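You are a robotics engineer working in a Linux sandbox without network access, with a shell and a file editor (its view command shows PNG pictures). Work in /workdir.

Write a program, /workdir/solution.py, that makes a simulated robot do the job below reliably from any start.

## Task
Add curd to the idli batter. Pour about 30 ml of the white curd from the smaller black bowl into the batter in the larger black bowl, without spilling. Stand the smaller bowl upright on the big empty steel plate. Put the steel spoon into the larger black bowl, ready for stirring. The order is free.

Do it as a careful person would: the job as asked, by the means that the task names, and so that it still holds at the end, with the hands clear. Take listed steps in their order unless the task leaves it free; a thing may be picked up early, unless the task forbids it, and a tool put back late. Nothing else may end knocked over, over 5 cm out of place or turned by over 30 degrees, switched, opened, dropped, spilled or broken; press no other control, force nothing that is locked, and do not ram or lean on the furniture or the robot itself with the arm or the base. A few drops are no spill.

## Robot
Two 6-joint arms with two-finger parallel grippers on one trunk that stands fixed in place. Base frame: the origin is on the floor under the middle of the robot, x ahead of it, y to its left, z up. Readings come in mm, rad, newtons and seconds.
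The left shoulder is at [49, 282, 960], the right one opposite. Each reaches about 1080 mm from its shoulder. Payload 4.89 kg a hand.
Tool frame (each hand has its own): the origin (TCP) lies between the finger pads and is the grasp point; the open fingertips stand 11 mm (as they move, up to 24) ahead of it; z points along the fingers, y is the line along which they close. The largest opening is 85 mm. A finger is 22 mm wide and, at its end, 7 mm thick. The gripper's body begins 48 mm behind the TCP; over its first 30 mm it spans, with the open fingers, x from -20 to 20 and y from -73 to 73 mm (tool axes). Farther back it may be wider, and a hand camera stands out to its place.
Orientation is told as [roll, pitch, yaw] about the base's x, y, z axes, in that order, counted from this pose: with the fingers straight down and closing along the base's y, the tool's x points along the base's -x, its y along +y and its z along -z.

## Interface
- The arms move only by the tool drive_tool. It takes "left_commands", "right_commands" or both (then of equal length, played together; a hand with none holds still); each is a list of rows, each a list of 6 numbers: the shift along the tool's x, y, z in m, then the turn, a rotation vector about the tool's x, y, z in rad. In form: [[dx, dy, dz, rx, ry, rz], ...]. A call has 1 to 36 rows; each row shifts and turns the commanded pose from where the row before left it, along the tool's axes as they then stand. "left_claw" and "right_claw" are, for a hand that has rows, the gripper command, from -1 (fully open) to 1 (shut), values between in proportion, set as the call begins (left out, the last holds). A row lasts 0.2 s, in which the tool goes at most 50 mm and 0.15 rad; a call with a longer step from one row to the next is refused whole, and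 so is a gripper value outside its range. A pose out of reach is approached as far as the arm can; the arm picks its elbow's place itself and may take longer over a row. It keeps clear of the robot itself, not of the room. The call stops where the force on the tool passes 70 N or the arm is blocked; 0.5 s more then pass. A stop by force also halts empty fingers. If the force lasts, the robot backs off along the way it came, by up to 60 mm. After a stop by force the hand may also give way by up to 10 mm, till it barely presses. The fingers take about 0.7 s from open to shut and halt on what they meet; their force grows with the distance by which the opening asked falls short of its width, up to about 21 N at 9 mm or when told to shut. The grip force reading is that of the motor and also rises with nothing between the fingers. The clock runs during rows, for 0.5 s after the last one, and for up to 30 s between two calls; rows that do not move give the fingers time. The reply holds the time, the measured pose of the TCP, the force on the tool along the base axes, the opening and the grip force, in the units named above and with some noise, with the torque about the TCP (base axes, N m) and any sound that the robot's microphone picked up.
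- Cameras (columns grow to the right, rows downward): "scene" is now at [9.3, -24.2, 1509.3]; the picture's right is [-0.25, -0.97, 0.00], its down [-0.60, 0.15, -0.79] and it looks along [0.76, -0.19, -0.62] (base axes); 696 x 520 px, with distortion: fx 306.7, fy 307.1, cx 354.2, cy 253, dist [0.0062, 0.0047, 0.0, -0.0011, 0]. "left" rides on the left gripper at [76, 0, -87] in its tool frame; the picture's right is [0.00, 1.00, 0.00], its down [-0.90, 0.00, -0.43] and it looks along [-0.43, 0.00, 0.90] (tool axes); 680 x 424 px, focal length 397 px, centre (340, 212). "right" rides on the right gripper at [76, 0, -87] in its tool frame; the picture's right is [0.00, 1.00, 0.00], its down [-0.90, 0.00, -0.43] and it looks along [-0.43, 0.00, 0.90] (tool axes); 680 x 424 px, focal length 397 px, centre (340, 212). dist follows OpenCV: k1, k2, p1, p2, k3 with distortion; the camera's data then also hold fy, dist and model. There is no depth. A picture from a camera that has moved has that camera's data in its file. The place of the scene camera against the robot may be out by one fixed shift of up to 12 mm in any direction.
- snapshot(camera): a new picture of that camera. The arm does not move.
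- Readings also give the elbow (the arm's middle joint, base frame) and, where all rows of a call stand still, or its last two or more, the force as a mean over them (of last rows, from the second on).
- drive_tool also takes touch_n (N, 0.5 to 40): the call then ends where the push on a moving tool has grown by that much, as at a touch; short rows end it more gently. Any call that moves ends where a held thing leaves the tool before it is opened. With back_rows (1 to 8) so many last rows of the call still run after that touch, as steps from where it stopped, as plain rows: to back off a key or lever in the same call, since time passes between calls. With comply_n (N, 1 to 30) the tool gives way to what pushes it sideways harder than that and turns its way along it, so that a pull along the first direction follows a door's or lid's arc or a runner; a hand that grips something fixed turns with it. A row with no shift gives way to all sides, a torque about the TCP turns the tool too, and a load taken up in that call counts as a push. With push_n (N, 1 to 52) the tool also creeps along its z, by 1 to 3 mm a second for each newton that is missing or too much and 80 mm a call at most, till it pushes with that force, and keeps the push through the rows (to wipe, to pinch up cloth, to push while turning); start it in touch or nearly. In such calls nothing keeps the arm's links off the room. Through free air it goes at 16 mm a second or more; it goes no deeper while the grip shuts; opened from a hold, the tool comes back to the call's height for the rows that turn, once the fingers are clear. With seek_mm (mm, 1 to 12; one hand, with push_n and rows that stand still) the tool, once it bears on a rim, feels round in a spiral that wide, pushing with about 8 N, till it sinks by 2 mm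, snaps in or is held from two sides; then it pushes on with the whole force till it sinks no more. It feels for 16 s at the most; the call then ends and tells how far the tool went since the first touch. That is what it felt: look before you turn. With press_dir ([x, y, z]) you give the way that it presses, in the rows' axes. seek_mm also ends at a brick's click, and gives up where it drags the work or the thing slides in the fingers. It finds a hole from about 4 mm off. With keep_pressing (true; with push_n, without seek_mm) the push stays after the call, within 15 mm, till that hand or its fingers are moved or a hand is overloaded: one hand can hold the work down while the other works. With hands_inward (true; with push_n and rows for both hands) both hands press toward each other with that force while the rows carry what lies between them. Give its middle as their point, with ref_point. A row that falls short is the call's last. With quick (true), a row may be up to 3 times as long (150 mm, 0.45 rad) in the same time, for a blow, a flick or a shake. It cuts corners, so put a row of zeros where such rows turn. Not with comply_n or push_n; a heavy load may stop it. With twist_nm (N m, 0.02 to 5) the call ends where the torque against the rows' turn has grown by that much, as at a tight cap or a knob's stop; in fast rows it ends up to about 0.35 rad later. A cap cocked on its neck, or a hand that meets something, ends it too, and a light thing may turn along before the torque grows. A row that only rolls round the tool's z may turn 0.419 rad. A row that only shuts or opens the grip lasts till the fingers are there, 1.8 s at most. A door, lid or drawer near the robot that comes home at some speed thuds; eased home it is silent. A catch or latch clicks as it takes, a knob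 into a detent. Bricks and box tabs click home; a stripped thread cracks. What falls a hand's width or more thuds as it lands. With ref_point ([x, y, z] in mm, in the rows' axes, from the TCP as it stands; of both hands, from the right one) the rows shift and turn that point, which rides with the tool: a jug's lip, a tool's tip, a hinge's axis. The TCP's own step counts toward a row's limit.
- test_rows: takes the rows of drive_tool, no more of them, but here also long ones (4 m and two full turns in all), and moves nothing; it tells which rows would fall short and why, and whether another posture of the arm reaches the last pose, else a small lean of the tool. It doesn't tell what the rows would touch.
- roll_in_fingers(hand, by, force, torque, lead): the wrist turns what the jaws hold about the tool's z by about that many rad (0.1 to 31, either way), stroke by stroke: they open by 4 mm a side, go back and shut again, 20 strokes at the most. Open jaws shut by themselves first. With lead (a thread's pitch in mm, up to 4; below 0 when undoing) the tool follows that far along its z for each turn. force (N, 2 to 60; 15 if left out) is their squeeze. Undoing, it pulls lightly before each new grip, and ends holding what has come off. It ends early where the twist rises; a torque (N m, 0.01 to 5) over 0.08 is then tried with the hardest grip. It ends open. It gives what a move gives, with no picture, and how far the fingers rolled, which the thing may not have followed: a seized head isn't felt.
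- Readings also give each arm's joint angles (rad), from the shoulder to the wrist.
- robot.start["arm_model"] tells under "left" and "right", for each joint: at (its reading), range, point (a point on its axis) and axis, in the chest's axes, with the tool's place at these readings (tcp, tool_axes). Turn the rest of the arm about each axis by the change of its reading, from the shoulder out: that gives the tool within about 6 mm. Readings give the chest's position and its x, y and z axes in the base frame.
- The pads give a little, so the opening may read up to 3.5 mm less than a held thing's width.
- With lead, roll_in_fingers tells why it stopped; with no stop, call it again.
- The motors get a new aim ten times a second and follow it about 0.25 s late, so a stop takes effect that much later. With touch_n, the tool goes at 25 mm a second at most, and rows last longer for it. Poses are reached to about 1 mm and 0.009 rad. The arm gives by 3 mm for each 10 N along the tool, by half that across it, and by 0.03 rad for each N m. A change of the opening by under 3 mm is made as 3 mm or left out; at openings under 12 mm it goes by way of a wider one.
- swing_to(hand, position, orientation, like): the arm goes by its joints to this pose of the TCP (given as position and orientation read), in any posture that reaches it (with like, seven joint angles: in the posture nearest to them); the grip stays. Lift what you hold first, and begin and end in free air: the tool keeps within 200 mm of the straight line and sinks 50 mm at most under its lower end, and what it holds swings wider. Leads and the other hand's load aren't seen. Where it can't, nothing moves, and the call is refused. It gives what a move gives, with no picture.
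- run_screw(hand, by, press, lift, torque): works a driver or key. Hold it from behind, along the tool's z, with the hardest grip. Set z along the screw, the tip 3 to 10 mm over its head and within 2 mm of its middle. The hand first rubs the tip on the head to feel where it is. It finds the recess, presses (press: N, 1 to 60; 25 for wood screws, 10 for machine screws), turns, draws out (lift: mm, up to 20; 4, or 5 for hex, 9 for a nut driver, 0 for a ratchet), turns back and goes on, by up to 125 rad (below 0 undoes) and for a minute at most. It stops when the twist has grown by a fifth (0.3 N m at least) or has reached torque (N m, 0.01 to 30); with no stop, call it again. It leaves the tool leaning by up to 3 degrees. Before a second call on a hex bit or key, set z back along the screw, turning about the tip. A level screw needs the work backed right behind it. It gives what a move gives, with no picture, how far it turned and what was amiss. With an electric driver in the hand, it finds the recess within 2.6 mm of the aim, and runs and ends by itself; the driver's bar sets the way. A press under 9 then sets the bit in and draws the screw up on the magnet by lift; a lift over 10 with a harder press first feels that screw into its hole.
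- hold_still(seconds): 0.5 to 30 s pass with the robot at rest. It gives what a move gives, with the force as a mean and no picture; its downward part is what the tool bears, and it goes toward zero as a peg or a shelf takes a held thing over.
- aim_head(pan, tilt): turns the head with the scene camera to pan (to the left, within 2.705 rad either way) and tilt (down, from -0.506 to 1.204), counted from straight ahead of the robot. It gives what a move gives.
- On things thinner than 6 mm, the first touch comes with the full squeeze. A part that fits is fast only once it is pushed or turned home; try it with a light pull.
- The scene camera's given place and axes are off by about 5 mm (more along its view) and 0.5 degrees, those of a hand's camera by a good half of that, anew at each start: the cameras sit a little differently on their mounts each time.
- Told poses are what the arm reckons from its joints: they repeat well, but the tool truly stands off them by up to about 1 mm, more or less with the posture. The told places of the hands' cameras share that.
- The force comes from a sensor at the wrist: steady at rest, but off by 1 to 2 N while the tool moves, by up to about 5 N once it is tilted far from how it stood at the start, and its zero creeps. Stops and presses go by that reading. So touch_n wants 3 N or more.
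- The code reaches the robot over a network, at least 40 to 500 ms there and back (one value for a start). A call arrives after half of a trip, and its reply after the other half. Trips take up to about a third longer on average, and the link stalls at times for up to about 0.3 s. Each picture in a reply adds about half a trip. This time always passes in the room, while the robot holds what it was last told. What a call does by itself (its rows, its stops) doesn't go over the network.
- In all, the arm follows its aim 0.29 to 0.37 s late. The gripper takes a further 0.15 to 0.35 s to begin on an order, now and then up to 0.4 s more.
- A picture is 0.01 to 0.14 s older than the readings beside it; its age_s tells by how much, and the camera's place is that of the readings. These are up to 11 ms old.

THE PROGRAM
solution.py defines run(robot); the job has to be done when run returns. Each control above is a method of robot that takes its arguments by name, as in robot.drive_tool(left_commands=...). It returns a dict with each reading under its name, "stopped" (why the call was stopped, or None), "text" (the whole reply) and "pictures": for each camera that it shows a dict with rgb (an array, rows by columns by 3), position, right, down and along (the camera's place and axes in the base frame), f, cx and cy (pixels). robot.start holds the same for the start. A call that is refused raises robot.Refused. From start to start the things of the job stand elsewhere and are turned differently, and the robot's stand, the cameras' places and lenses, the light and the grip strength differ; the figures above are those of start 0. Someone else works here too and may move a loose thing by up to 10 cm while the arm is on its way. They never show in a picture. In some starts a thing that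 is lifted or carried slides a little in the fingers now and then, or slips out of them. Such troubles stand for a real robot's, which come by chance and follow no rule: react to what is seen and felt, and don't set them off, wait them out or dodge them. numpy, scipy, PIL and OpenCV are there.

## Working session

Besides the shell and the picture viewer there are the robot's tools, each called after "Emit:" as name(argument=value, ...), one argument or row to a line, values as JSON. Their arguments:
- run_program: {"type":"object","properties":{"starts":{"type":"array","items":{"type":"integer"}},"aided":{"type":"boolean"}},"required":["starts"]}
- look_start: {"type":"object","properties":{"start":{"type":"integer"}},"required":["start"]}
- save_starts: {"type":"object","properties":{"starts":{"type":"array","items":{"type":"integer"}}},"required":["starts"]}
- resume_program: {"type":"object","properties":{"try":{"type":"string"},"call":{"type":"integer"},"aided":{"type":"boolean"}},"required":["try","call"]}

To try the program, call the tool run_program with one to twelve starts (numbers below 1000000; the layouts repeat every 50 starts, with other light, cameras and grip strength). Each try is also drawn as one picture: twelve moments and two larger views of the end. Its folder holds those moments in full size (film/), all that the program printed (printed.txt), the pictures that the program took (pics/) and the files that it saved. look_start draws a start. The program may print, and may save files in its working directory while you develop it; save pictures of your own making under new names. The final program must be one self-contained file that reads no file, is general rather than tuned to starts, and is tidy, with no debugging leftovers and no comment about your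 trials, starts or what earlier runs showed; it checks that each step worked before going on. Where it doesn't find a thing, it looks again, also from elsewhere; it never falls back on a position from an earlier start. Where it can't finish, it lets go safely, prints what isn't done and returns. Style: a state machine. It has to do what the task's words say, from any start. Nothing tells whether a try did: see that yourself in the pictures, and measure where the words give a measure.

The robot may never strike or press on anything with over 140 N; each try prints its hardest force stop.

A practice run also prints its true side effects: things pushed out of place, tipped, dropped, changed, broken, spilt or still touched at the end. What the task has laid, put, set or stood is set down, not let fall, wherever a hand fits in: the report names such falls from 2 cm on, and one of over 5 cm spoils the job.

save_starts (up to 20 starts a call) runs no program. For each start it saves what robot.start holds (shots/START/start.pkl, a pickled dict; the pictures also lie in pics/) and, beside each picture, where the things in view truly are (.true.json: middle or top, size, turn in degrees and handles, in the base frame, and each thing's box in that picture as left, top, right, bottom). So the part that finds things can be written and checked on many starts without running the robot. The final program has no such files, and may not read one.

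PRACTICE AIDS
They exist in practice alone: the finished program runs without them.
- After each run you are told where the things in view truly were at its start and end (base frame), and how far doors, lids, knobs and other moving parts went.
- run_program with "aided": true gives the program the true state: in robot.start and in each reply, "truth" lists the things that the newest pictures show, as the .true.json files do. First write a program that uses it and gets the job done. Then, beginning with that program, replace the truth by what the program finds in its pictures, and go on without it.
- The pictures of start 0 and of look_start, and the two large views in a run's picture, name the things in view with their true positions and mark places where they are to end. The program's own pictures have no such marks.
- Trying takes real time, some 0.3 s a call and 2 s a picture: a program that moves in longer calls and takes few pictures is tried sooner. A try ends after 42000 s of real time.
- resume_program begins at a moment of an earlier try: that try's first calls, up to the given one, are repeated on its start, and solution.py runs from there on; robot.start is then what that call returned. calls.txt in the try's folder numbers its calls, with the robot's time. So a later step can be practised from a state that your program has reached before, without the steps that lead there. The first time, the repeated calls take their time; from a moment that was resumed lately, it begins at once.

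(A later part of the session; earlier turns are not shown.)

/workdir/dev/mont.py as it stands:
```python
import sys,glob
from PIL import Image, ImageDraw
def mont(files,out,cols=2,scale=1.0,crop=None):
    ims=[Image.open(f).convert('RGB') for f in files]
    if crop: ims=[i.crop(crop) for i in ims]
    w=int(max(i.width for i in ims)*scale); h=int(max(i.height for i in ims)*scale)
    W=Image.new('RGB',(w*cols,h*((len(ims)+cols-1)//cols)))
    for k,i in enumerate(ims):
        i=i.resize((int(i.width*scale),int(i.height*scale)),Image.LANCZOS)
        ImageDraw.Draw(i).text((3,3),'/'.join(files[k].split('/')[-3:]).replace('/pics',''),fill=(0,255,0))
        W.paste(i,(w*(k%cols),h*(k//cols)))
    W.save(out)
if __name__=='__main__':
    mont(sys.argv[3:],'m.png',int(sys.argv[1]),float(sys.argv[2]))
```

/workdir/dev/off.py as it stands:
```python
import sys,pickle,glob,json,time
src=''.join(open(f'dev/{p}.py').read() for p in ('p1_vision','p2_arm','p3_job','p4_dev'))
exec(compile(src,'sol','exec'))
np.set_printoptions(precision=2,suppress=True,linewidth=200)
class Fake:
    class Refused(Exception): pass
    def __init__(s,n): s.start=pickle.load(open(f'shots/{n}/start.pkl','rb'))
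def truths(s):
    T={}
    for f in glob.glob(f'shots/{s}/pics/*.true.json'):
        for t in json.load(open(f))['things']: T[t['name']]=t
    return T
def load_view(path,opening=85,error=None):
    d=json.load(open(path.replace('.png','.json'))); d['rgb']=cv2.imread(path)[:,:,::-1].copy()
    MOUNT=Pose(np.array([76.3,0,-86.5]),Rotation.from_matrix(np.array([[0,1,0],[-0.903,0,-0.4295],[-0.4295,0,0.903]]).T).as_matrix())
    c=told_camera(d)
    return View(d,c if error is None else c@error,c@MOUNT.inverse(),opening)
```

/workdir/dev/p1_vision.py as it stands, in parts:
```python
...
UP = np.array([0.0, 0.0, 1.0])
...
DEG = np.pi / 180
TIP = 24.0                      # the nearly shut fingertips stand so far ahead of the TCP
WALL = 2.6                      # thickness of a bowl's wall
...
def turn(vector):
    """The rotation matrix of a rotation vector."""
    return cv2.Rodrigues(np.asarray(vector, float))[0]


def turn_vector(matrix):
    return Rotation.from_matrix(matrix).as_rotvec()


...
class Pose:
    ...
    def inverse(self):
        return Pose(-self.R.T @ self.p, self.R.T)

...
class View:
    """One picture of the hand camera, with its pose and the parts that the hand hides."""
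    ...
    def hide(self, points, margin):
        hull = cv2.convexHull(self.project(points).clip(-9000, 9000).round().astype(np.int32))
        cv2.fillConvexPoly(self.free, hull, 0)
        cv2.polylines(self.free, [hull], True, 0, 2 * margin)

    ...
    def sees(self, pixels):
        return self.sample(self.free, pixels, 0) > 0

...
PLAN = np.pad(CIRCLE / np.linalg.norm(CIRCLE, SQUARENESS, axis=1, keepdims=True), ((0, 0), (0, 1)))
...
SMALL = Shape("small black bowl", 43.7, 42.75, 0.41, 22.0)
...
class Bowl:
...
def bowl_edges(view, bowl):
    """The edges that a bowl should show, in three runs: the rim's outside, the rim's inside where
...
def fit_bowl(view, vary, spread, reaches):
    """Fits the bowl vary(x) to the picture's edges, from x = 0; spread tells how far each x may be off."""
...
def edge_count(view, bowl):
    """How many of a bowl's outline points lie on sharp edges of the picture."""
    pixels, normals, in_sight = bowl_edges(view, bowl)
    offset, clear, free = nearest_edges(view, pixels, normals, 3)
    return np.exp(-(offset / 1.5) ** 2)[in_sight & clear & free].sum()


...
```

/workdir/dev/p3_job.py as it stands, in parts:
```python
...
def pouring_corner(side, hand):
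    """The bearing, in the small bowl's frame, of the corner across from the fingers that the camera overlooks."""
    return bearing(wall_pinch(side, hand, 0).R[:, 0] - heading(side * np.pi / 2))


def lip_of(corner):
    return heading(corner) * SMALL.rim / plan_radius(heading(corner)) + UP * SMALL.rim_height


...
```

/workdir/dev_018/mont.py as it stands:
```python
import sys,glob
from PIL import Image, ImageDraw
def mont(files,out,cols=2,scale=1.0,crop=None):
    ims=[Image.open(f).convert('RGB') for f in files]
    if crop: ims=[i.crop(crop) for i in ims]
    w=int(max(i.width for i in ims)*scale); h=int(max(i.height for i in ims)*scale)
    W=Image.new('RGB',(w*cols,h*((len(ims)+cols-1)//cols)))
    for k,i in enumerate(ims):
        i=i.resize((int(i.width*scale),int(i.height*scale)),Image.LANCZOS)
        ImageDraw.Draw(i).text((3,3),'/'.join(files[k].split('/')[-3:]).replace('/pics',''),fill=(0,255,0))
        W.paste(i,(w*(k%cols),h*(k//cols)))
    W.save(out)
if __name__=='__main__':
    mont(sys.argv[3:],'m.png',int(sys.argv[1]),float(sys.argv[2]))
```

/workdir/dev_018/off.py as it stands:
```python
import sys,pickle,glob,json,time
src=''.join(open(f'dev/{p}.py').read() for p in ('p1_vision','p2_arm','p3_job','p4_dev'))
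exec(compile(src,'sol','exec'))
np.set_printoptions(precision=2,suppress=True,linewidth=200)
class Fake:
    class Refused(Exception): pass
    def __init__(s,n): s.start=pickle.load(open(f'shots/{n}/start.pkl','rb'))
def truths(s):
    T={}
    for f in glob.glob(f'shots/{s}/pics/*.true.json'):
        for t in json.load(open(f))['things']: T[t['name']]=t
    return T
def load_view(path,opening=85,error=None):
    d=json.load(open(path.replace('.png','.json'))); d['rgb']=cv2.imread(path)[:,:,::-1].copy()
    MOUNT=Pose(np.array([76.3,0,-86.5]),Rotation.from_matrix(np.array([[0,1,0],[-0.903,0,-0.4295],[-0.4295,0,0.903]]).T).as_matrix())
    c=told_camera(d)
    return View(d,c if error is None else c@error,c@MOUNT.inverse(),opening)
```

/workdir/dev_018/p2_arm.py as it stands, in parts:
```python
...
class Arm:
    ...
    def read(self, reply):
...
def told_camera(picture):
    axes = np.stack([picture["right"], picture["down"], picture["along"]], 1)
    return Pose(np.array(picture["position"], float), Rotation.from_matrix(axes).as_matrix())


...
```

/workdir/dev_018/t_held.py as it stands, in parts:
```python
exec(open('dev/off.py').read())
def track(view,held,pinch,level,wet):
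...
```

Emit:
run_program(
  starts=[7,11,12,13,14,8],
  aided=true,
)

```text
start 7: the program ran to its end; ended at 170 s after 80 calls; force stops 0; side effects: none; picture: runs/019_start7/film.png
truly, at the start (base frame, mm): small black bowl middle [878.0, 168.0, 890.0], turned 82.0 degrees; large black bowl middle [730.0, 161.0, 894.0], turned 169.0 degrees; large steel plate middle [625.0, -190.0, 880.0], turned -90.0 degrees; steel spoon middle [568.0, 96.0, 872.0], turned -160.0 degrees; long spoon middle [643.0, 364.0, 880.0], turned -142.0 degrees; green chilli middle [755.0, -86.0, 891.0], turned 83.0 degrees; drink stirrer middle [648.0, 369.0, 884.0], turned 179.0 degrees; green chilli middle [762.0, -98.0, 884.0], turned 176.0 degrees; green chilli middle [752.0, -88.0, 876.0], turned 93.0 degrees; long spoon middle [643.0, 418.0, 880.0], turned 152.0 degrees; yellow dish middle [762.0, -89.0, 881.0], turned -90.0 degrees; green chilli middle [763.0, -76.0, 882.0], turned -5.0 degrees; green chilli middle [776.0, -85.0, 890.0], turned -85.0 degrees; long spoon middle [648.0, 394.0, 870.0], turned -163.0 degrees; green chilli middle [761.0, -88.0, 876.0], turned 90.0 degrees; long spoon middle [642.0, 448.0, 880.0], turned 164.0 degrees
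truly, at the end (base frame, mm): small black bowl middle [632.0, -195.0, 894.0], turned 53.0 degrees; large black bowl middle [730.0, 161.0, 894.0], turned 169.0 degrees; large steel plate middle [625.0, -190.0, 880.0], turned -90.0 degrees; steel spoon middle [736.0, 197.0, 909.0], turned -99.0 degrees; long spoon middle [691.0, 369.0, 875.0], turned -21.0 degrees; long spoon middle [643.0, 364.0, 880.0], turned -142.0 degrees; long spoon middle [692.0, 398.0, 874.0], turned -29.0 degrees; drink stirrer middle [648.0, 369.0, 884.0], turned 179.0 degrees; drink stirrer middle [702.0, 418.0, 898.0], turned 11.0 degrees; long spoon middle [648.0, 394.0, 870.0], turned -163.0 degrees; red bowl middle [725.0, 17.0, 888.0], turned -90.0 degrees; long spoon middle [643.0, 418.0, 880.0], turned 152.0 degrees; long spoon middle [697.0, 456.0, 880.0], turned 28.0 degrees; long spoon middle [652.0, 433.0, 861.0], turned -161.0 degrees; clay bowl middle [912.0, 29.0, 897.0], turned -90.0 degrees; long spoon middle [642.0, 448.0, 880.0], turned 164.0 degrees
curd 93.58 93.58 0.0
[55.5] POUR tilt 40.83 runny True 25.26 ([724.0, 210.0, 966.0], 40)
About 37 ml of curd have been poured.
curd left 56.48 5.92
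TOP VIEW ml 23.3
lay_spoon: the left hand did not get where it should (stopped in row 5 (left hand): the held thing left the tool; the commanded pose is now the measured one)
TOP VIEW ml 23.26

start 11: the program ran to its end; ended at 139 s after 65 calls; force stops 0; side effects: none; picture: runs/019_start11/film.png
truly, at the start (base frame, mm): small black bowl middle [785.0, 248.0, 890.0], turned 2.0 degrees; large black bowl middle [598.0, 120.0, 894.0], turned -79.0 degrees; large steel plate middle [625.0, -190.0, 880.0], turned -90.0 degrees; steel spoon middle [644.0, 237.0, 872.0], turned 171.0 degrees; long spoon middle [643.0, 364.0, 880.0], turned -142.0 degrees; drink stirrer middle [648.0, 369.0, 884.0], turned 179.0 degrees; long spoon middle [643.0, 418.0, 880.0], turned 152.0 degrees; long spoon middle [648.0, 394.0, 870.0], turned -163.0 degrees; long spoon middle [642.0, 448.0, 880.0], turned 164.0 degrees; long spoon middle [691.0, 369.0, 875.0], turned -21.0 degrees; drink stirrer middle [702.0, 418.0, 898.0], turned 11.0 degrees; long spoon middle [652.0, 433.0, 861.0], turned -161.0 degrees; long spoon middle [692.0, 398.0, 874.0], turned -29.0 degrees; long spoon middle [697.0, 456.0, 880.0], turned 28.0 degrees; cutlery caddy middle [670.0, 428.0, 834.0], turned -90.0 degrees; small spoon middle [647.0, 480.0, 823.0], turned -179.0 degrees
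truly, at the end (base frame, mm): small black bowl middle [629.0, -191.0, 894.0], turned -28.0 degrees; large black bowl middle [598.0, 120.0, 894.0], turned -79.0 degrees; large steel plate middle [625.0, -190.0, 880.0], turned -90.0 degrees; steel spoon middle [622.0, 156.0, 910.0], turned -124.0 degrees; long spoon middle [643.0, 364.0, 880.0], turned -142.0 degrees; red bowl middle [725.0, 17.0, 888.0], turned -90.0 degrees; drink stirrer middle [648.0, 369.0, 884.0], turned 179.0 degrees; long spoon middle [691.0, 369.0, 875.0], turned -21.0 degrees; long spoon middle [648.0, 394.0, 870.0], turned -163.0 degrees; long spoon middle [692.0, 398.0, 874.0], turned -29.0 degrees; long spoon middle [643.0, 418.0, 880.0], turned 152.0 degrees; drink stirrer middle [702.0, 418.0, 898.0], turned 11.0 degrees; long spoon middle [652.0, 433.0, 861.0], turned -161.0 degrees; long spoon middle [642.0, 448.0, 880.0], turned 164.0 degrees; green chilli middle [763.0, -76.0, 882.0], turned -5.0 degrees; green chilli middle [755.0, -86.0, 891.0], turned 83.0 degrees
curd 77.28 77.28 0.0
[61.7] POUR tilt 71.81 runny False 6.57 ([589.0, 153.0, 973.0], 72)
About 32 ml of curd have been poured.
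curd left 40.48 36.44
TOP VIEW ml 15.54

start 12: the program ran to its end; ended at 204 s after 101 calls; force stops 0; side effects: none; picture: runs/019_start12/film.png
truly, at the start (base frame, mm): small black bowl middle [935.0, 233.0, 890.0], turned -86.0 degrees; large black bowl middle [781.0, 153.0, 894.0], turned 65.0 degrees; large steel plate middle [675.0, -190.0, 880.0], turned -90.0 degrees; steel spoon middle [648.0, 168.0, 872.0], turned -119.0 degrees; long spoon middle [693.0, 364.0, 880.0], turned -142.0 degrees; drink stirrer middle [698.0, 369.0, 884.0], turned 179.0 degrees; long spoon middle [693.0, 418.0, 880.0], turned 152.0 degrees; long spoon middle [698.0, 394.0, 870.0], turned -163.0 degrees; long spoon middle [692.0, 448.0, 880.0], turned 164.0 degrees; green chilli middle [805.0, -86.0, 891.0], turned 83.0 degrees; long spoon middle [741.0, 369.0, 875.0], turned -21.0 degrees; long spoon middle [702.0, 433.0, 861.0], turned -161.0 degrees; green chilli middle [812.0, -98.0, 884.0], turned 176.0 degrees; green chilli middle [802.0, -88.0, 876.0], turned 93.0 degrees; drink stirrer middle [752.0, 418.0, 898.0], turned 11.0 degrees; long spoon middle [742.0, 398.0, 874.0], turned -29.0 degrees
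truly, at the end (base frame, mm): small black bowl middle [674.0, -187.0, 894.0], turned -84.0 degrees; large black bowl middle [781.0, 153.0, 894.0], turned 65.0 degrees; large steel plate middle [675.0, -190.0, 880.0], turned -90.0 degrees; steel spoon middle [798.0, 190.0, 911.0], turned -114.0 degrees; long spoon middle [741.0, 369.0, 875.0], turned -21.0 degrees; long spoon middle [693.0, 364.0, 880.0], turned -142.0 degrees; long spoon middle [742.0, 398.0, 874.0], turned -29.0 degrees; drink stirrer middle [698.0, 369.0, 884.0], turned 179.0 degrees; drink stirrer middle [752.0, 418.0, 898.0], turned 11.0 degrees; red bowl middle [775.0, 17.0, 888.0], turned -90.0 degrees; long spoon middle [698.0, 394.0, 870.0], turned -163.0 degrees; long spoon middle [693.0, 418.0, 880.0], turned 152.0 degrees; clay bowl middle [962.0, 29.0, 897.0], turned -90.0 degrees; long spoon middle [702.0, 433.0, 861.0], turned -161.0 degrees; long spoon middle [692.0, 448.0, 880.0], turned 164.0 degrees; cutlery caddy middle [720.0, 428.0, 834.0], turned -90.0 degrees
curd 90.89 90.89 0.0
SLID 16.26 13.26 [ 1.22 -0.2  -0.47]
[57.2] POUR tilt 57.81 runny False 9.23 ([768.0, 192.0, 968.0], 57)
SLID 12.93 9.93 [ 1.24 -0.17 -1.43]
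About 21 ml of curd have been poured.
curd left 65.16 28.56
TOP VIEW ml 6.98
curd 90.89 65.14 28.81
[133.0] POUR tilt 61.87 runny False 31.11 ([767.0, 188.0, 968.0], 60)
SLID 22.42 22.42 [ 0.82 -0.61 -3.06]
About 40 ml of curd have been poured.
curd left 45.54 31.4
TOP VIEW ml 7.02
Not done: making sure of the amount poured.

start 13: the program ran to its end; ended at 141 s after 65 calls; force stops 0; side effects: none; picture: runs/019_start13/film.png
truly, at the start (base frame, mm): small black bowl middle [950.0, 169.0, 890.0], turned -73.0 degrees; large black bowl middle [794.0, 205.0, 894.0], turned -78.0 degrees; large steel plate middle [675.0, -190.0, 880.0], turned -90.0 degrees; steel spoon middle [614.0, 181.0, 872.0], turned 48.0 degrees; green chilli middle [805.0, -86.0, 891.0], turned 83.0 degrees; green chilli middle [802.0, -88.0, 876.0], turned 93.0 degrees; green chilli middle [812.0, -98.0, 884.0], turned 176.0 degrees; green chilli middle [813.0, -76.0, 882.0], turned -5.0 degrees; red bowl middle [775.0, 17.0, 888.0], turned -90.0 degrees; yellow dish middle [812.0, -89.0, 881.0], turned -90.0 degrees; green chilli middle [811.0, -88.0, 876.0], turned 90.0 degrees; green chilli middle [826.0, -85.0, 890.0], turned -85.0 degrees
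truly, at the end (base frame, mm): small black bowl middle [679.0, -185.0, 894.0], turned -70.0 degrees; large black bowl middle [794.0, 205.0, 894.0], turned -78.0 degrees; large steel plate middle [675.0, -190.0, 880.0], turned -90.0 degrees; steel spoon middle [785.0, 249.0, 913.0], turned -77.0 degrees; long spoon middle [741.0, 369.0, 875.0], turned -21.0 degrees; long spoon middle [742.0, 398.0, 874.0], turned -29.0 degrees; long spoon middle [693.0, 364.0, 880.0], turned -142.0 degrees; drink stirrer middle [752.0, 418.0, 898.0], turned 11.0 degrees; drink stirrer middle [698.0, 369.0, 884.0], turned 179.0 degrees; long spoon middle [698.0, 394.0, 870.0], turned -163.0 degrees; long spoon middle [693.0, 418.0, 880.0], turned 152.0 degrees; long spoon middle [747.0, 456.0, 880.0], turned 28.0 degrees; long spoon middle [702.0, 433.0, 861.0], turned -161.0 degrees; long spoon middle [692.0, 448.0, 880.0], turned 164.0 degrees; red bowl middle [775.0, 17.0, 888.0], turned -90.0 degrees; cutlery caddy middle [720.0, 428.0, 834.0], turned -90.0 degrees
curd 84.38 84.38 0.0
[62.0] POUR tilt 63.71 runny False 7.53 ([794.0, 165.0, 969.0], 63)
About 31 ml of curd have been poured.
curd left 48.4 33.39
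TOP VIEW ml 14.82

start 14: the program ran to its end; ended at 136 s after 65 calls; force stops 0; side effects: none; picture: runs/019_start14/film.png
truly, at the start (base frame, mm): small black bowl middle [865.0, 163.0, 890.0], turned 4.0 degrees; large black bowl middle [674.0, 206.0, 894.0], turned 92.0 degrees; large steel plate middle [575.0, -190.0, 880.0], turned -90.0 degrees; steel spoon middle [530.0, 225.0, 872.0], turned -55.0 degrees; green chilli middle [705.0, -86.0, 891.0], turned 83.0 degrees; green chilli middle [712.0, -98.0, 884.0], turned 176.0 degrees; green chilli middle [702.0, -88.0, 876.0], turned 93.0 degrees; green chilli middle [713.0, -76.0, 882.0], turned -5.0 degrees; green chilli middle [726.0, -85.0, 890.0], turned -85.0 degrees; yellow dish middle [712.0, -89.0, 881.0], turned -90.0 degrees; green chilli middle [711.0, -88.0, 876.0], turned 90.0 degrees; green chilli middle [722.0, -89.0, 876.0], turned 90.0 degrees; red bowl middle [675.0, 17.0, 888.0], turned -90.0 degrees; long spoon middle [593.0, 364.0, 880.0], turned -142.0 degrees; drink stirrer middle [598.0, 369.0, 884.0], turned 179.0 degrees; long spoon middle [593.0, 418.0, 880.0], turned 152.0 degrees
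truly, at the end (base frame, mm): small black bowl middle [570.0, -192.0, 894.0], turned 5.0 degrees; large black bowl middle [674.0, 206.0, 894.0], turned 92.0 degrees; large steel plate middle [575.0, -190.0, 880.0], turned -90.0 degrees; steel spoon middle [672.0, 247.0, 911.0], turned -87.0 degrees; long spoon middle [641.0, 369.0, 875.0], turned -21.0 degrees; long spoon middle [593.0, 364.0, 880.0], turned -142.0 degrees; long spoon middle [642.0, 398.0, 874.0], turned -29.0 degrees; drink stirrer middle [652.0, 418.0, 898.0], turned 11.0 degrees; drink stirrer middle [598.0, 369.0, 884.0], turned 179.0 degrees; long spoon middle [598.0, 394.0, 870.0], turned -163.0 degrees; long spoon middle [593.0, 418.0, 880.0], turned 152.0 degrees; long spoon middle [647.0, 456.0, 880.0], turned 28.0 degrees; long spoon middle [602.0, 433.0, 861.0], turned -161.0 degrees; long spoon middle [592.0, 448.0, 880.0], turned 164.0 degrees; cutlery caddy middle [620.0, 428.0, 834.0], turned -90.0 degrees; red bowl middle [675.0, 17.0, 888.0], turned -90.0 degrees
curd 80.33 80.33 0.0
SLID 17.79 12.79 [ 4.49 -0.13 -4.69]
[58.7] POUR tilt 68.33 runny False 10.2 ([647.0, 226.0, 969.0], 67)
SLID 12.79 12.79 [ 4.44 -0.4  -5.57]
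SLID 12.79 12.79 [ 4.44 -0.29 -4.82]
About 25 ml of curd have been poured.
curd left 50.44 34.29
TOP VIEW ml 12.61

start 8: the program ran to its end; ended at 129 s after 65 calls; force stops 0; side effects: none; picture: runs/019_start8/film.png
truly, at the start (base frame, mm): small black bowl middle [864.0, 274.0, 890.0], turned 130.0 degrees; large black bowl middle [694.0, 197.0, 894.0], turned -13.0 degrees; large steel plate middle [575.0, -140.0, 880.0], turned -90.0 degrees; steel spoon middle [548.0, 256.0, 872.0], turned -61.0 degrees; long spoon middle [593.0, 468.0, 880.0], turned 152.0 degrees; long spoon middle [592.0, 498.0, 880.0], turned 164.0 degrees; long spoon middle [593.0, 414.0, 880.0], turned -142.0 degrees; drink stirrer middle [652.0, 468.0, 898.0], turned 11.0 degrees; drink stirrer middle [598.0, 419.0, 884.0], turned 179.0 degrees; long spoon middle [598.0, 444.0, 870.0], turned -163.0 degrees; long spoon middle [647.0, 507.0, 880.0], turned 28.0 degrees; long spoon middle [642.0, 448.0, 874.0], turned -29.0 degrees; long spoon middle [602.0, 483.0, 861.0], turned -161.0 degrees; long spoon middle [641.0, 419.0, 875.0], turned -21.0 degrees; small spoon middle [597.0, 530.0, 823.0], turned -179.0 degrees; cutlery caddy middle [620.0, 478.0, 834.0], turned -90.0 degrees
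truly, at the end (base frame, mm): small black bowl middle [575.0, -139.0, 894.0], turned 69.0 degrees; large black bowl middle [694.0, 197.0, 894.0], turned -13.0 degrees; large steel plate middle [575.0, -140.0, 880.0], turned -90.0 degrees; steel spoon middle [672.0, 231.0, 909.0], turned -57.0 degrees; long spoon middle [641.0, 419.0, 875.0], turned -21.0 degrees; long spoon middle [593.0, 414.0, 880.0], turned -142.0 degrees; red bowl middle [675.0, 67.0, 888.0], turned -90.0 degrees; drink stirrer middle [598.0, 419.0, 884.0], turned 179.0 degrees; long spoon middle [642.0, 448.0, 874.0], turned -29.0 degrees; drink stirrer middle [652.0, 468.0, 898.0], turned 11.0 degrees; long spoon middle [598.0, 444.0, 870.0], turned -163.0 degrees; long spoon middle [593.0, 468.0, 880.0], turned 152.0 degrees; clay bowl middle [862.0, 79.0, 897.0], turned -90.0 degrees; long spoon middle [647.0, 507.0, 880.0], turned 28.0 degrees; long spoon middle [602.0, 483.0, 861.0], turned -161.0 degrees; long spoon middle [592.0, 498.0, 880.0], turned 164.0 degrees
curd 93.46 93.46 0.0
[55.6] POUR tilt 40.86 runny True 25.58 ([673.0, 242.0, 965.0], 40)
About 35 ml of curd have been poured.
curd left 57.98 6.17
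TOP VIEW ml 23.24
```

```bash
cd /workdir; ls runs/019_start12/pics | grep left.png | cut -c1-3 | tr '\n' ' '; echo; grep -E "^\[|held|true off|surface|POUR|TOP|set down|pinches|way" runs/019_start12/log.txt | cut -c1-120 | sed -n 8,75p; echo; grep -E "held|true off|set down" runs/019_start14/log.txt | cut -c1-120
```

```text
000 004 006 009 011 014 016 020 024 026 029 032 037 041 044 053 055 058 061 063 067 070 073 075 079 083 087 090 098 101 103 105 108 111 120 125 
pinches [(1.6, 2, 1, 16.2), (2.7, 2, -1, 16.2), (4.0, 1, 1, 16.2)]
[33] lift_bowl
held 40 40 depth 16.26 [ 0.74  0.34 -0.06]
surface 39 0.84 29.07 [0.63 0.04]
   true off [ 1.54 -0.29 -0.99] 1 of 0.64
held 5 47 depth 13.26 [ 0.74  0.34 -0.06]
surface 47 0.67 27.96 [3.26 0.51]
   true off [ 1.22 -0.2  -0.47] 1 of 0.64
[37] aim
way -71.0 1.02
held 79 79 depth 12.93 [ 0.6   0.22 -0.03]
surface 48 0.97 29.57 [-0.25 -0.06]
   true off [ 0.71  0.08 -1.4 ] 1 of 0.3
[40] pour
held 31 31 depth 12.93 [ 0.6   0.22 -0.03]
surface 32 0.81 33.75 [ 0.31 -9.23]
   true off [ 1.06 -0.23 -0.98] 30 of 29.8
[57.2] POUR tilt 57.81 runny False 9.23 ([768.0, 192.0, 968.0], 57)
held 21 21 depth 12.93 [ 0.6   0.22 -0.03]
surface 26 0.74 32.11 [ 10.47 -12.71]
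   true off [ 0.72 -0.78 -1.51] 1 of 0.11
[64] stand_bowl
held 2 36 depth 9.93 [ 0.6   0.22 -0.03]
surface 25 0.73 22.08 [ 26.95 -17.32]
   true off [ 1.24 -0.17 -1.43] 1 of 0.33
set down True [-0.1   0.53  3.62] [0.6 0.5 0.5]
[80] check_bowl
[83] next_task
[83] check_pour
surface 95 0.71 20.87 [-20.74 -21.37]
[85] next_task
[85] find_batter
TOP VIEW ml 6.98
[91] find_curd
surface 95 0.71 20.82 [-20.95 -21.54]
[98] grip_bowl
pinches [(2.3, 1, 1, 22.0), (8.2, 0, 1, 22.0), (8.8, 1, -1, 22.0)]
[107] lift_bowl
held 0 1 depth 22.42 [0.06 0.28 0.39]
surface 54 0.4 5.24 [  9.9  -34.39]
   true off [ 0.16 -0.96 -2.62] 1 of 0.11
held 0 0 depth 22.42 [0.06 0.28 0.39]
surface 54 0.4 5.52 [ 10.11 -33.02]
   true off [ 0.66 -0.2  -2.21] 1 of 0.11
[110] aim
way -69.18 2.28
held 0 0 depth 22.42 [0.06 0.28 0.39]
surface 54 0.39 5.32 [  9.8  -32.89]
   true off [-0.01 -0.97 -2.95] 1 of 0.0
[115] pour
held 0 1 depth 22.42 [0.06 0.28 0.39]
surface 54 0.47 5.68 [ 11.28 -29.67]
   true off [-0.01 -0.52 -2.38] 28 of 29.67
[133.0] POUR tilt 61.87 runny False 31.11 ([767.0, 188.0, 968.0], 60)
held 0 0 depth 22.42 [0.06 0.28 0.39]
surface 46 0.48 5.36 [ 13.79 -28.6 ]
   true off [ 0.58 -0.44 -2.5 ] 1 of 0.4
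[140] stand_bowl
held 0 0 depth 22.42 [0.06 0.28 0.39]
surface 42 0.49 3.48 [ 10.98 -30.8 ]
   true off [ 0.82 -0.61 -3.06] 2 of 0.44
set down True [0.14 0.05 2.9 ] [ 0.4 -0.1 -0.3]
[156] check_bowl
[159] next_task
[159] check_pour
surface 101 0.88 15.23 [ 22.62 -24.04]
[161] next_task
[161] find_spoon

held 15 15 depth 18.71 [ 0.12  0.07 -0.14]
   true off [ 1.31 -1.29 -2.06] 2 of 0.06
held 14 14 depth 18.71 [ 0.12  0.07 -0.14]
   true off [ 1.18 -1.21 -2.5 ] 2 of 0.0
held 17 17 depth 17.79 [ 1.95 -0.12 -0.19]
   true off [ 1.56 -0.33 -2.84] 2 of 1.77
held 0 19 depth 12.79 [ 1.95 -0.12 -0.19]
   true off [ 4.49 -0.13 -4.69] 28 of 29.86
held 8 14 depth 12.79 [ 1.95 -0.12 -0.19]
   true off [ 4.44 -0.4  -5.57] 2 of 0.38
held 16 16 depth 12.79 [ 1.95 -0.12 -0.19]
   true off [ 4.44 -0.29 -4.82] 2 of 0.08
set down True [-0.43  0.31  1.39] [ 0.1 -1.1 -1.1]
```

```bash
cd /workdir; p(){ echo runs/019_start$1/pics/$2_left.png; }; python3 dev/mont.py 4 0.62 $(p 12 037) $(p 12 055) $(p 12 058) $(p 12 067) $(p 12 073) $(p 12 079) $(p 12 083) $(p 12 087) $(p 12 101) $(p 12 103) $(p 14 024) $(p 14 032) 2>&1 | tail -1; ls runs/019_start14/pics | grep left.png | cut -c1-3 | tr '\n' ' '
```

```text
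000 004 006 009 011 014 016 020 024 026 029 032 037 041 044 053 055 058 060 063 067 076 082 
```

View /workdir/m.png

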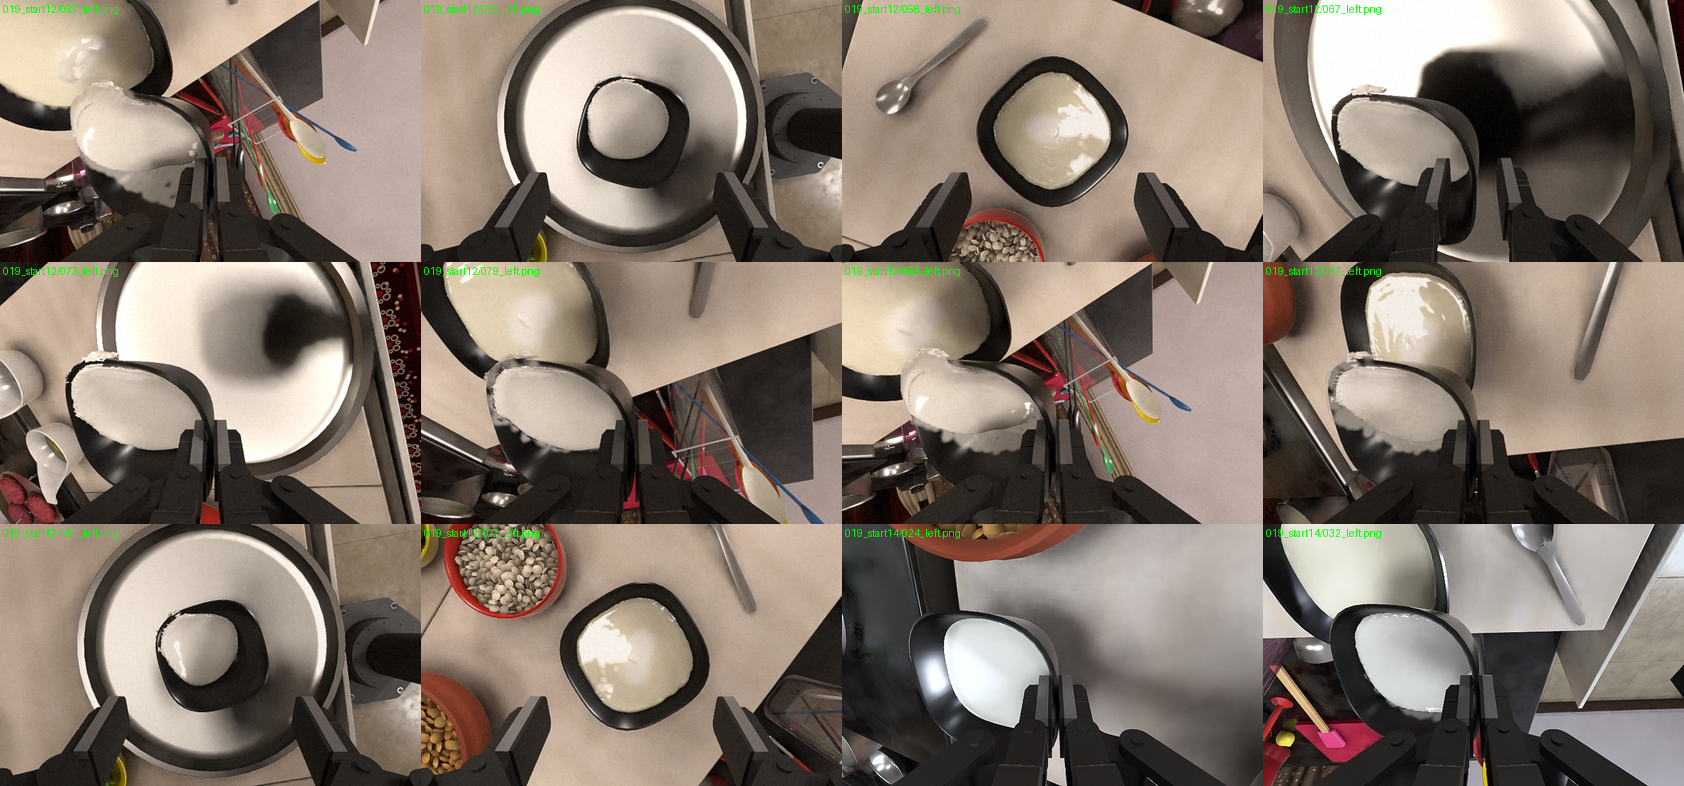

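```bash
cd /workdir; cat > dev/t_track.py <<'E'
exec(open('dev/off.py').read())
import builtins
log=lambda *w: None
P=builtins.print
def load(run):
    recs=pickle.load(open(f'runs/{run}/held.pkl','rb')); files=sorted(glob.glob(f'runs/{run}/pics/*_left.json')); k=0
    for r in recs:
        cam=Pose(*r['camera'])
        while True:
            d=json.load(open(files[k])); k+=1; c=told_camera(d)
            if np.linalg.norm(c.p-cam.p)<7 and np.linalg.norm(turn_vector(c.R@cam.R.T))<0.03: 
                if k<len(files):
                    c2=told_camera(json.load(open(files[k])))
                    if np.linalg.norm(c2.p-cam.p)<15 and r is recs[0] and False: continue
                break
        d['rgb']=cv2.imread(files[k-1].replace('.json','.png'))[:,:,::-1].copy()
        yield r,files[k-1][-13:-10],(lambda d=d,cam=cam,r=r: View(d,cam,Pose(*r['tool']),r['opening']))
out=[]
for run in sys.argv[1:]:
    held=None; last=None
    for r,name,mk in load(run):
        v=mk(); before=Pose(*r['before'])
        if last is None or np.linalg.norm(before.p-last)>1e-6: held=before; P('--',run)
        last=r['after'][0]
        t0=time.time()
        held,info=track(v,held,r['level'],r['pinch'],r['level'] is None)
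        t=r['truth']; true=v.tool.inverse()(np.array(t[0])) if t else np.zeros(3)
        P(name,info,'old off',np.round(true-Pose(*r['after'])(UP*22),1),'new off',np.round(true-held(UP*22),1),'tilt',t and t[1],'%.1f'%(np.arccos((v.tool@held).R[2,2])/DEG),'depth %.1f'%(TIP+WALL/2-held(lip_of(r['pinch'][0]*np.pi/2))[2]),'%.2fs'%(time.time()-t0))
        im=(v.rgb[:,:,::-1]**0.7*255).astype(np.uint8).copy()
        q,_,ok=bowl_edges(v,Bowl(SMALL,v.tool@held,r['level']))
        for a in q[ok&v.sees(q)]: cv2.circle(im,tuple(int(round(b)) for b in a),1,(0,255,0),-1)
        im=im[100:400,300:620] if r['pinch'][1]<0 else im[100:400,60:380]
        im=im.copy(); cv2.putText(im,run[4:]+':'+name,(5,20),0,.6,(255,255,0),2); out.append(im)
out=out[:24]
while len(out)%6: out.append(out[0]*0)
cv2.imwrite('m.png',np.vstack([np.hstack(out[k:k+6]) for k in range(0,len(out),6)]))
E
cat > dev/track.py <<'E'
def track(view, held, level, pinch, wet):
    if wet:
        rim = PLAN * SMALL.rim + UP * SMALL.rim_height
        near = np.linalg.norm(rim - lip_of(pouring_corner(*pinch)), axis=1) < 24
        view.hide((view.tool @ held)(rim[near]), 14)
    down = -view.tool.R[2] * (1, 0, 1)
    down /= np.linalg.norm(down)
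    def moved(x, slide):
        spin, tips = turn(x[3:]), UP * (TIP - 6)
        return Bowl(SMALL, view.tool @ Pose(tips - spin @ tips + x[:3] + slide, spin) @ held, level)
    fits = []
    for slide in range(0, 15, 2):
        bowl = fit_bowl(view, lambda x: moved(x, down * slide), (0.7, 0.5, 1.5, 0.015, 0.008, 0.005), (6, 3, 2))
        fits.append((edge_count(view, bowl), slide, bowl))
    best = max(fits, key=lambda f: f[0] - 0.3 * f[1])
    if best[0] < 1.2 * fits[0][0] + 3: best = fits[0]
    return (view.tool.inverse() @ best[2].pose if best[0] > 10 else held), [int(f[0]) for f in fits]
E
sed -i '1a exec(open("dev/track.py").read())' dev/t_track.py
python3 dev/t_track.py 019_start12 019_start14 019_start11 019_start13 019_start7 019_start8
```

```text
-- 019_start12
024 [62, 62, 61, 63, 3, 2, 3, 3] old off [ 1.5 -0.3 -1. ] new off [ 1.5 -0.3 -1. ] tilt 1 0.5 depth 16.3 0.10s
026 [51, 52, 52, 53, 52, 51, 27, 4] old off [ 1.2 -0.2 -0.5] new off [ 1.  -0.6  0. ] tilt 1 0.4 depth 14.0 0.09s
029 [95, 96, 95, 94, 93, 44, 2, 3] old off [ 0.7  0.1 -1.4] new off [ 0.6 -0.1 -1.1] tilt 1 0.3 depth 13.3 0.08s
032 [33, 34, 32, 0, 1, 1, 1, 0] old off [ 1.1 -0.2 -1. ] new off [ 1.2 -0.4 -0.7] tilt 30 29.8 depth 13.3 0.09s
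041 [33, 36, 37, 18, 4, 0, 0, 0] old off [ 0.7 -0.8 -1.5] new off [ 0.8 -0.8 -0.9] tilt 1 0.4 depth 13.4 0.08s
044 [39, 39, 40, 41, 42, 18, 0, 0] old off [ 1.2 -0.2 -1.4] new off [ 0.9 -0.8 -0.1] tilt 1 0.6 depth 11.5 0.09s
-- 019_start12
070 [33, 0, 0, 0, 0, 0, 1, 1] old off [ 0.2 -1.  -2.6] new off [ 1.1 -0.8 -0.8] tilt 1 0.5 depth 24.0 0.08s
073 [34, 36, 37, 17, 0, 0, 0, 0] old off [ 0.7 -0.2 -2.2] new off [ 1.6  0.1 -0.6] tilt 1 0.9 depth 23.7 0.09s
075 [36, 36, 36, 18, 0, 0, 0, 0] old off [-0. -1. -3.] new off [ 0.9 -0.6 -1.5] tilt 1 1.2 depth 23.5 0.08s
079 [30, 30, 26, 0, 0, 1, 1, 1] old off [-0.  -0.5 -2.4] new off [ 0.9 -0.3 -1. ] tilt 28 28.4 depth 23.3 0.08s
087 [38, 37, 38, 0, 0, 0, 0, 0] old off [ 0.6 -0.4 -2.5] new off [ 1.4 -0.  -1.1] tilt 1 1.3 depth 23.2 0.19s
090 [39, 38, 38, 18, 0, 0, 0, 0] old off [ 0.8 -0.6 -3.1] new off [ 1.7 -0.2 -1.7] tilt 2 1.9 depth 23.2 0.17s
-- 019_start14
024 [52, 53, 52, 13, 10, 7, 4, 2] old off [ 1.3 -1.3 -2.1] new off [ 1.3 -1.1 -1.6] tilt 2 1.5 depth 18.2 0.19s
026 [51, 52, 51, 51, 42, 6, 6, 4] old off [ 1.2 -1.2 -2.5] new off [ 1.2 -1.  -2.2] tilt 2 1.9 depth 17.9 0.10s
029 [74, 74, 74, 71, 69, 7, 6, 4] old off [ 1.6 -0.3 -2.8] new off [ 1.5 -0.5 -2.7] tilt 2 1.9 depth 17.8 0.09s
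032 [7, 30, 33, 30, 30, 2, 1, 1] old off [ 4.5 -0.1 -4.7] new off [ 2.8 -0.2 -3.7] tilt 28 30.2 depth 14.1 0.08s
041 [26, 27, 19, 18, 17, 0, 0, 0] old off [ 4.4 -0.4 -5.6] new off [ 2.6 -0.2 -4. ] tilt 2 0.4 depth 14.4 0.09s
044 [36, 36, 35, 17, 19, 0, 0, 0] old off [ 4.4 -0.3 -4.8] new off [ 2.4 -0.  -3.5] tilt 2 0.4 depth 14.1 0.23s
-- 019_start11
020 [88, 89, 88, 86, 85, 50, 5, 4] old off [-1.3  0.1  0.3] new off [-1.2 -0.3 -0.9] tilt 2 0.4 depth 19.5 0.12s
026 [74, 75, 21, 17, 12, 5, 2, 3] old off [-1.1  0.   0.9] new off [-1.1  0.1  0.8] tilt 2 1.8 depth 19.5 0.16s
029 [98, 98, 98, 97, 92, 4, 3, 2] old off [-0.7  0.1  0.1] new off [-0.7  0.1  0. ] tilt 1 0.2 depth 19.5 0.14s
033 [36, 37, 0, 1, 1, 1, 0, 0] old off [-0.9 -0.   0.3] new off [-0.7 -0.1  0.4] tilt 29 29.8 depth 19.6 0.10s
042 [38, 39, 19, 18, 0, 0, 0, 0] old off [-0.4 -0.3  0.6] new off [-0.2 -0.3  0.7] tilt 1 0.3 depth 19.5 0.14s
045 [36, 37, 18, 16, 0, 0, 0, 0] old off [-0.7 -0.   0.7] new off [-0.4 -0.   0.6] tilt 1 0.4 depth 19.3 0.11s
-- 019_start13
020 [70, 69, 69, 67, 63, 41, 3, 2] old off [ 0.3 -1.5 -1.3] new off [ 0.4 -0.9 -1. ] tilt 1 0.3 depth 17.2 0.09s
026 [65, 65, 65, 63, 46, 9, 4, 2] old off [-0.1 -1.5 -1. ] new off [-0.4 -1.  -0.2] tilt 1 0.5 depth 17.4 0.10s
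029 [87, 88, 88, 85, 81, 18, 5, 4] old off [-0.  -0.9 -0.3] new off [-0.3 -0.6  0.4] tilt 1 0.4 depth 17.0 0.10s
032 [36, 35, 27, 0, 0, 0, 0, 0] old off [ 0.1 -0.8 -0.5] new off [-0.1 -0.1  0.3] tilt 29 30.0 depth 17.4 0.09s
041 [27, 27, 26, 12, 1, 1, 0, 0] old off [ 1.  -1.1  1.5] new off [1.2 0.1 2.3] tilt 3 0.5 depth 17.4 0.08s
043 [26, 27, 26, 26, 0, 0, 0, 0] old off [ 0.8 -1.3  1.3] new off [1.3 0.4 1.3] tilt 3 1.3 depth 17.0 0.08s
-- 019_start7
024 [72, 73, 74, 75, 57, 4, 3, 2] old off [ 0.4  0.4 -0.6] new off [ 0.4  0.4 -0.5] tilt 1 0.6 depth 14.9 0.08s
026 [54, 56, 55, 57, 5, 3, 2, 2] old off [ 1.   0.6 -1. ] new off [ 1.   0.6 -1. ] tilt 1 0.8 depth 14.7 0.09s
029 [89, 89, 89, 87, 85, 3, 4, 1] old off [ 0.8  0.5 -0.8] new off [ 0.8  0.5 -0.8] tilt 1 0.4 depth 14.7 0.09s
032 [36, 36, 23, 1, 1, 1, 0, 0] old off [ 0.2  0.5 -1. ] new off [ 0.5  0.2 -0.7] tilt 30 29.6 depth 14.8 0.08s
041 [45, 45, 21, 21, 0, 0, 0, 0] old off [ 1.1  0.3 -0.9] new off [ 1.3  0.3 -0.4] tilt 1 0.6 depth 14.9 0.08s
044 [44, 44, 43, 20, 0, 0, 0, 0] old off [ 0.8 -0.1 -1.2] new off [ 1.  -0.1 -0.8] tilt 1 0.6 depth 14.9 0.12s
-- 019_start8
024 [64, 64, 64, 60, 41, 8, 3, 2] old off [ 1.4 -0.3 -1.2] new off [ 0.5 -0.3 -1.2] tilt 1 0.9 depth 15.2 0.11s
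026 [69, 68, 68, 66, 61, 3, 3, 2] old off [ 0.4 -0.5 -0.6] new off [ 0.5 -0.5 -0.5] tilt 1 0.9 depth 15.6 0.08s
029 [90, 87, 89, 86, 84, 30, 4, 3] old off [ 0.1 -0.5 -0.5] new off [ 0.1 -0.5 -0.4] tilt 0 0.2 depth 15.9 0.08s
032 [33, 33, 21, 0, 1, 0, 0, 0] old off [-0.2 -0.2 -0.9] new off [-0.1 -0.4 -0.5] tilt 30 29.8 depth 16.0 0.08s
041 [40, 40, 20, 20, 0, 0, 0, 0] old off [-0.7 -0.6 -1. ] new off [-0.6 -0.7 -0.5] tilt 1 0.3 depth 16.2 0.11s
044 [41, 42, 42, 18, 0, 0, 0, 0] old off [-0.3 -0.8 -0.6] new off [-0.1 -0.9 -0.2] tilt 1 0.3 depth 16.0 0.14s
```

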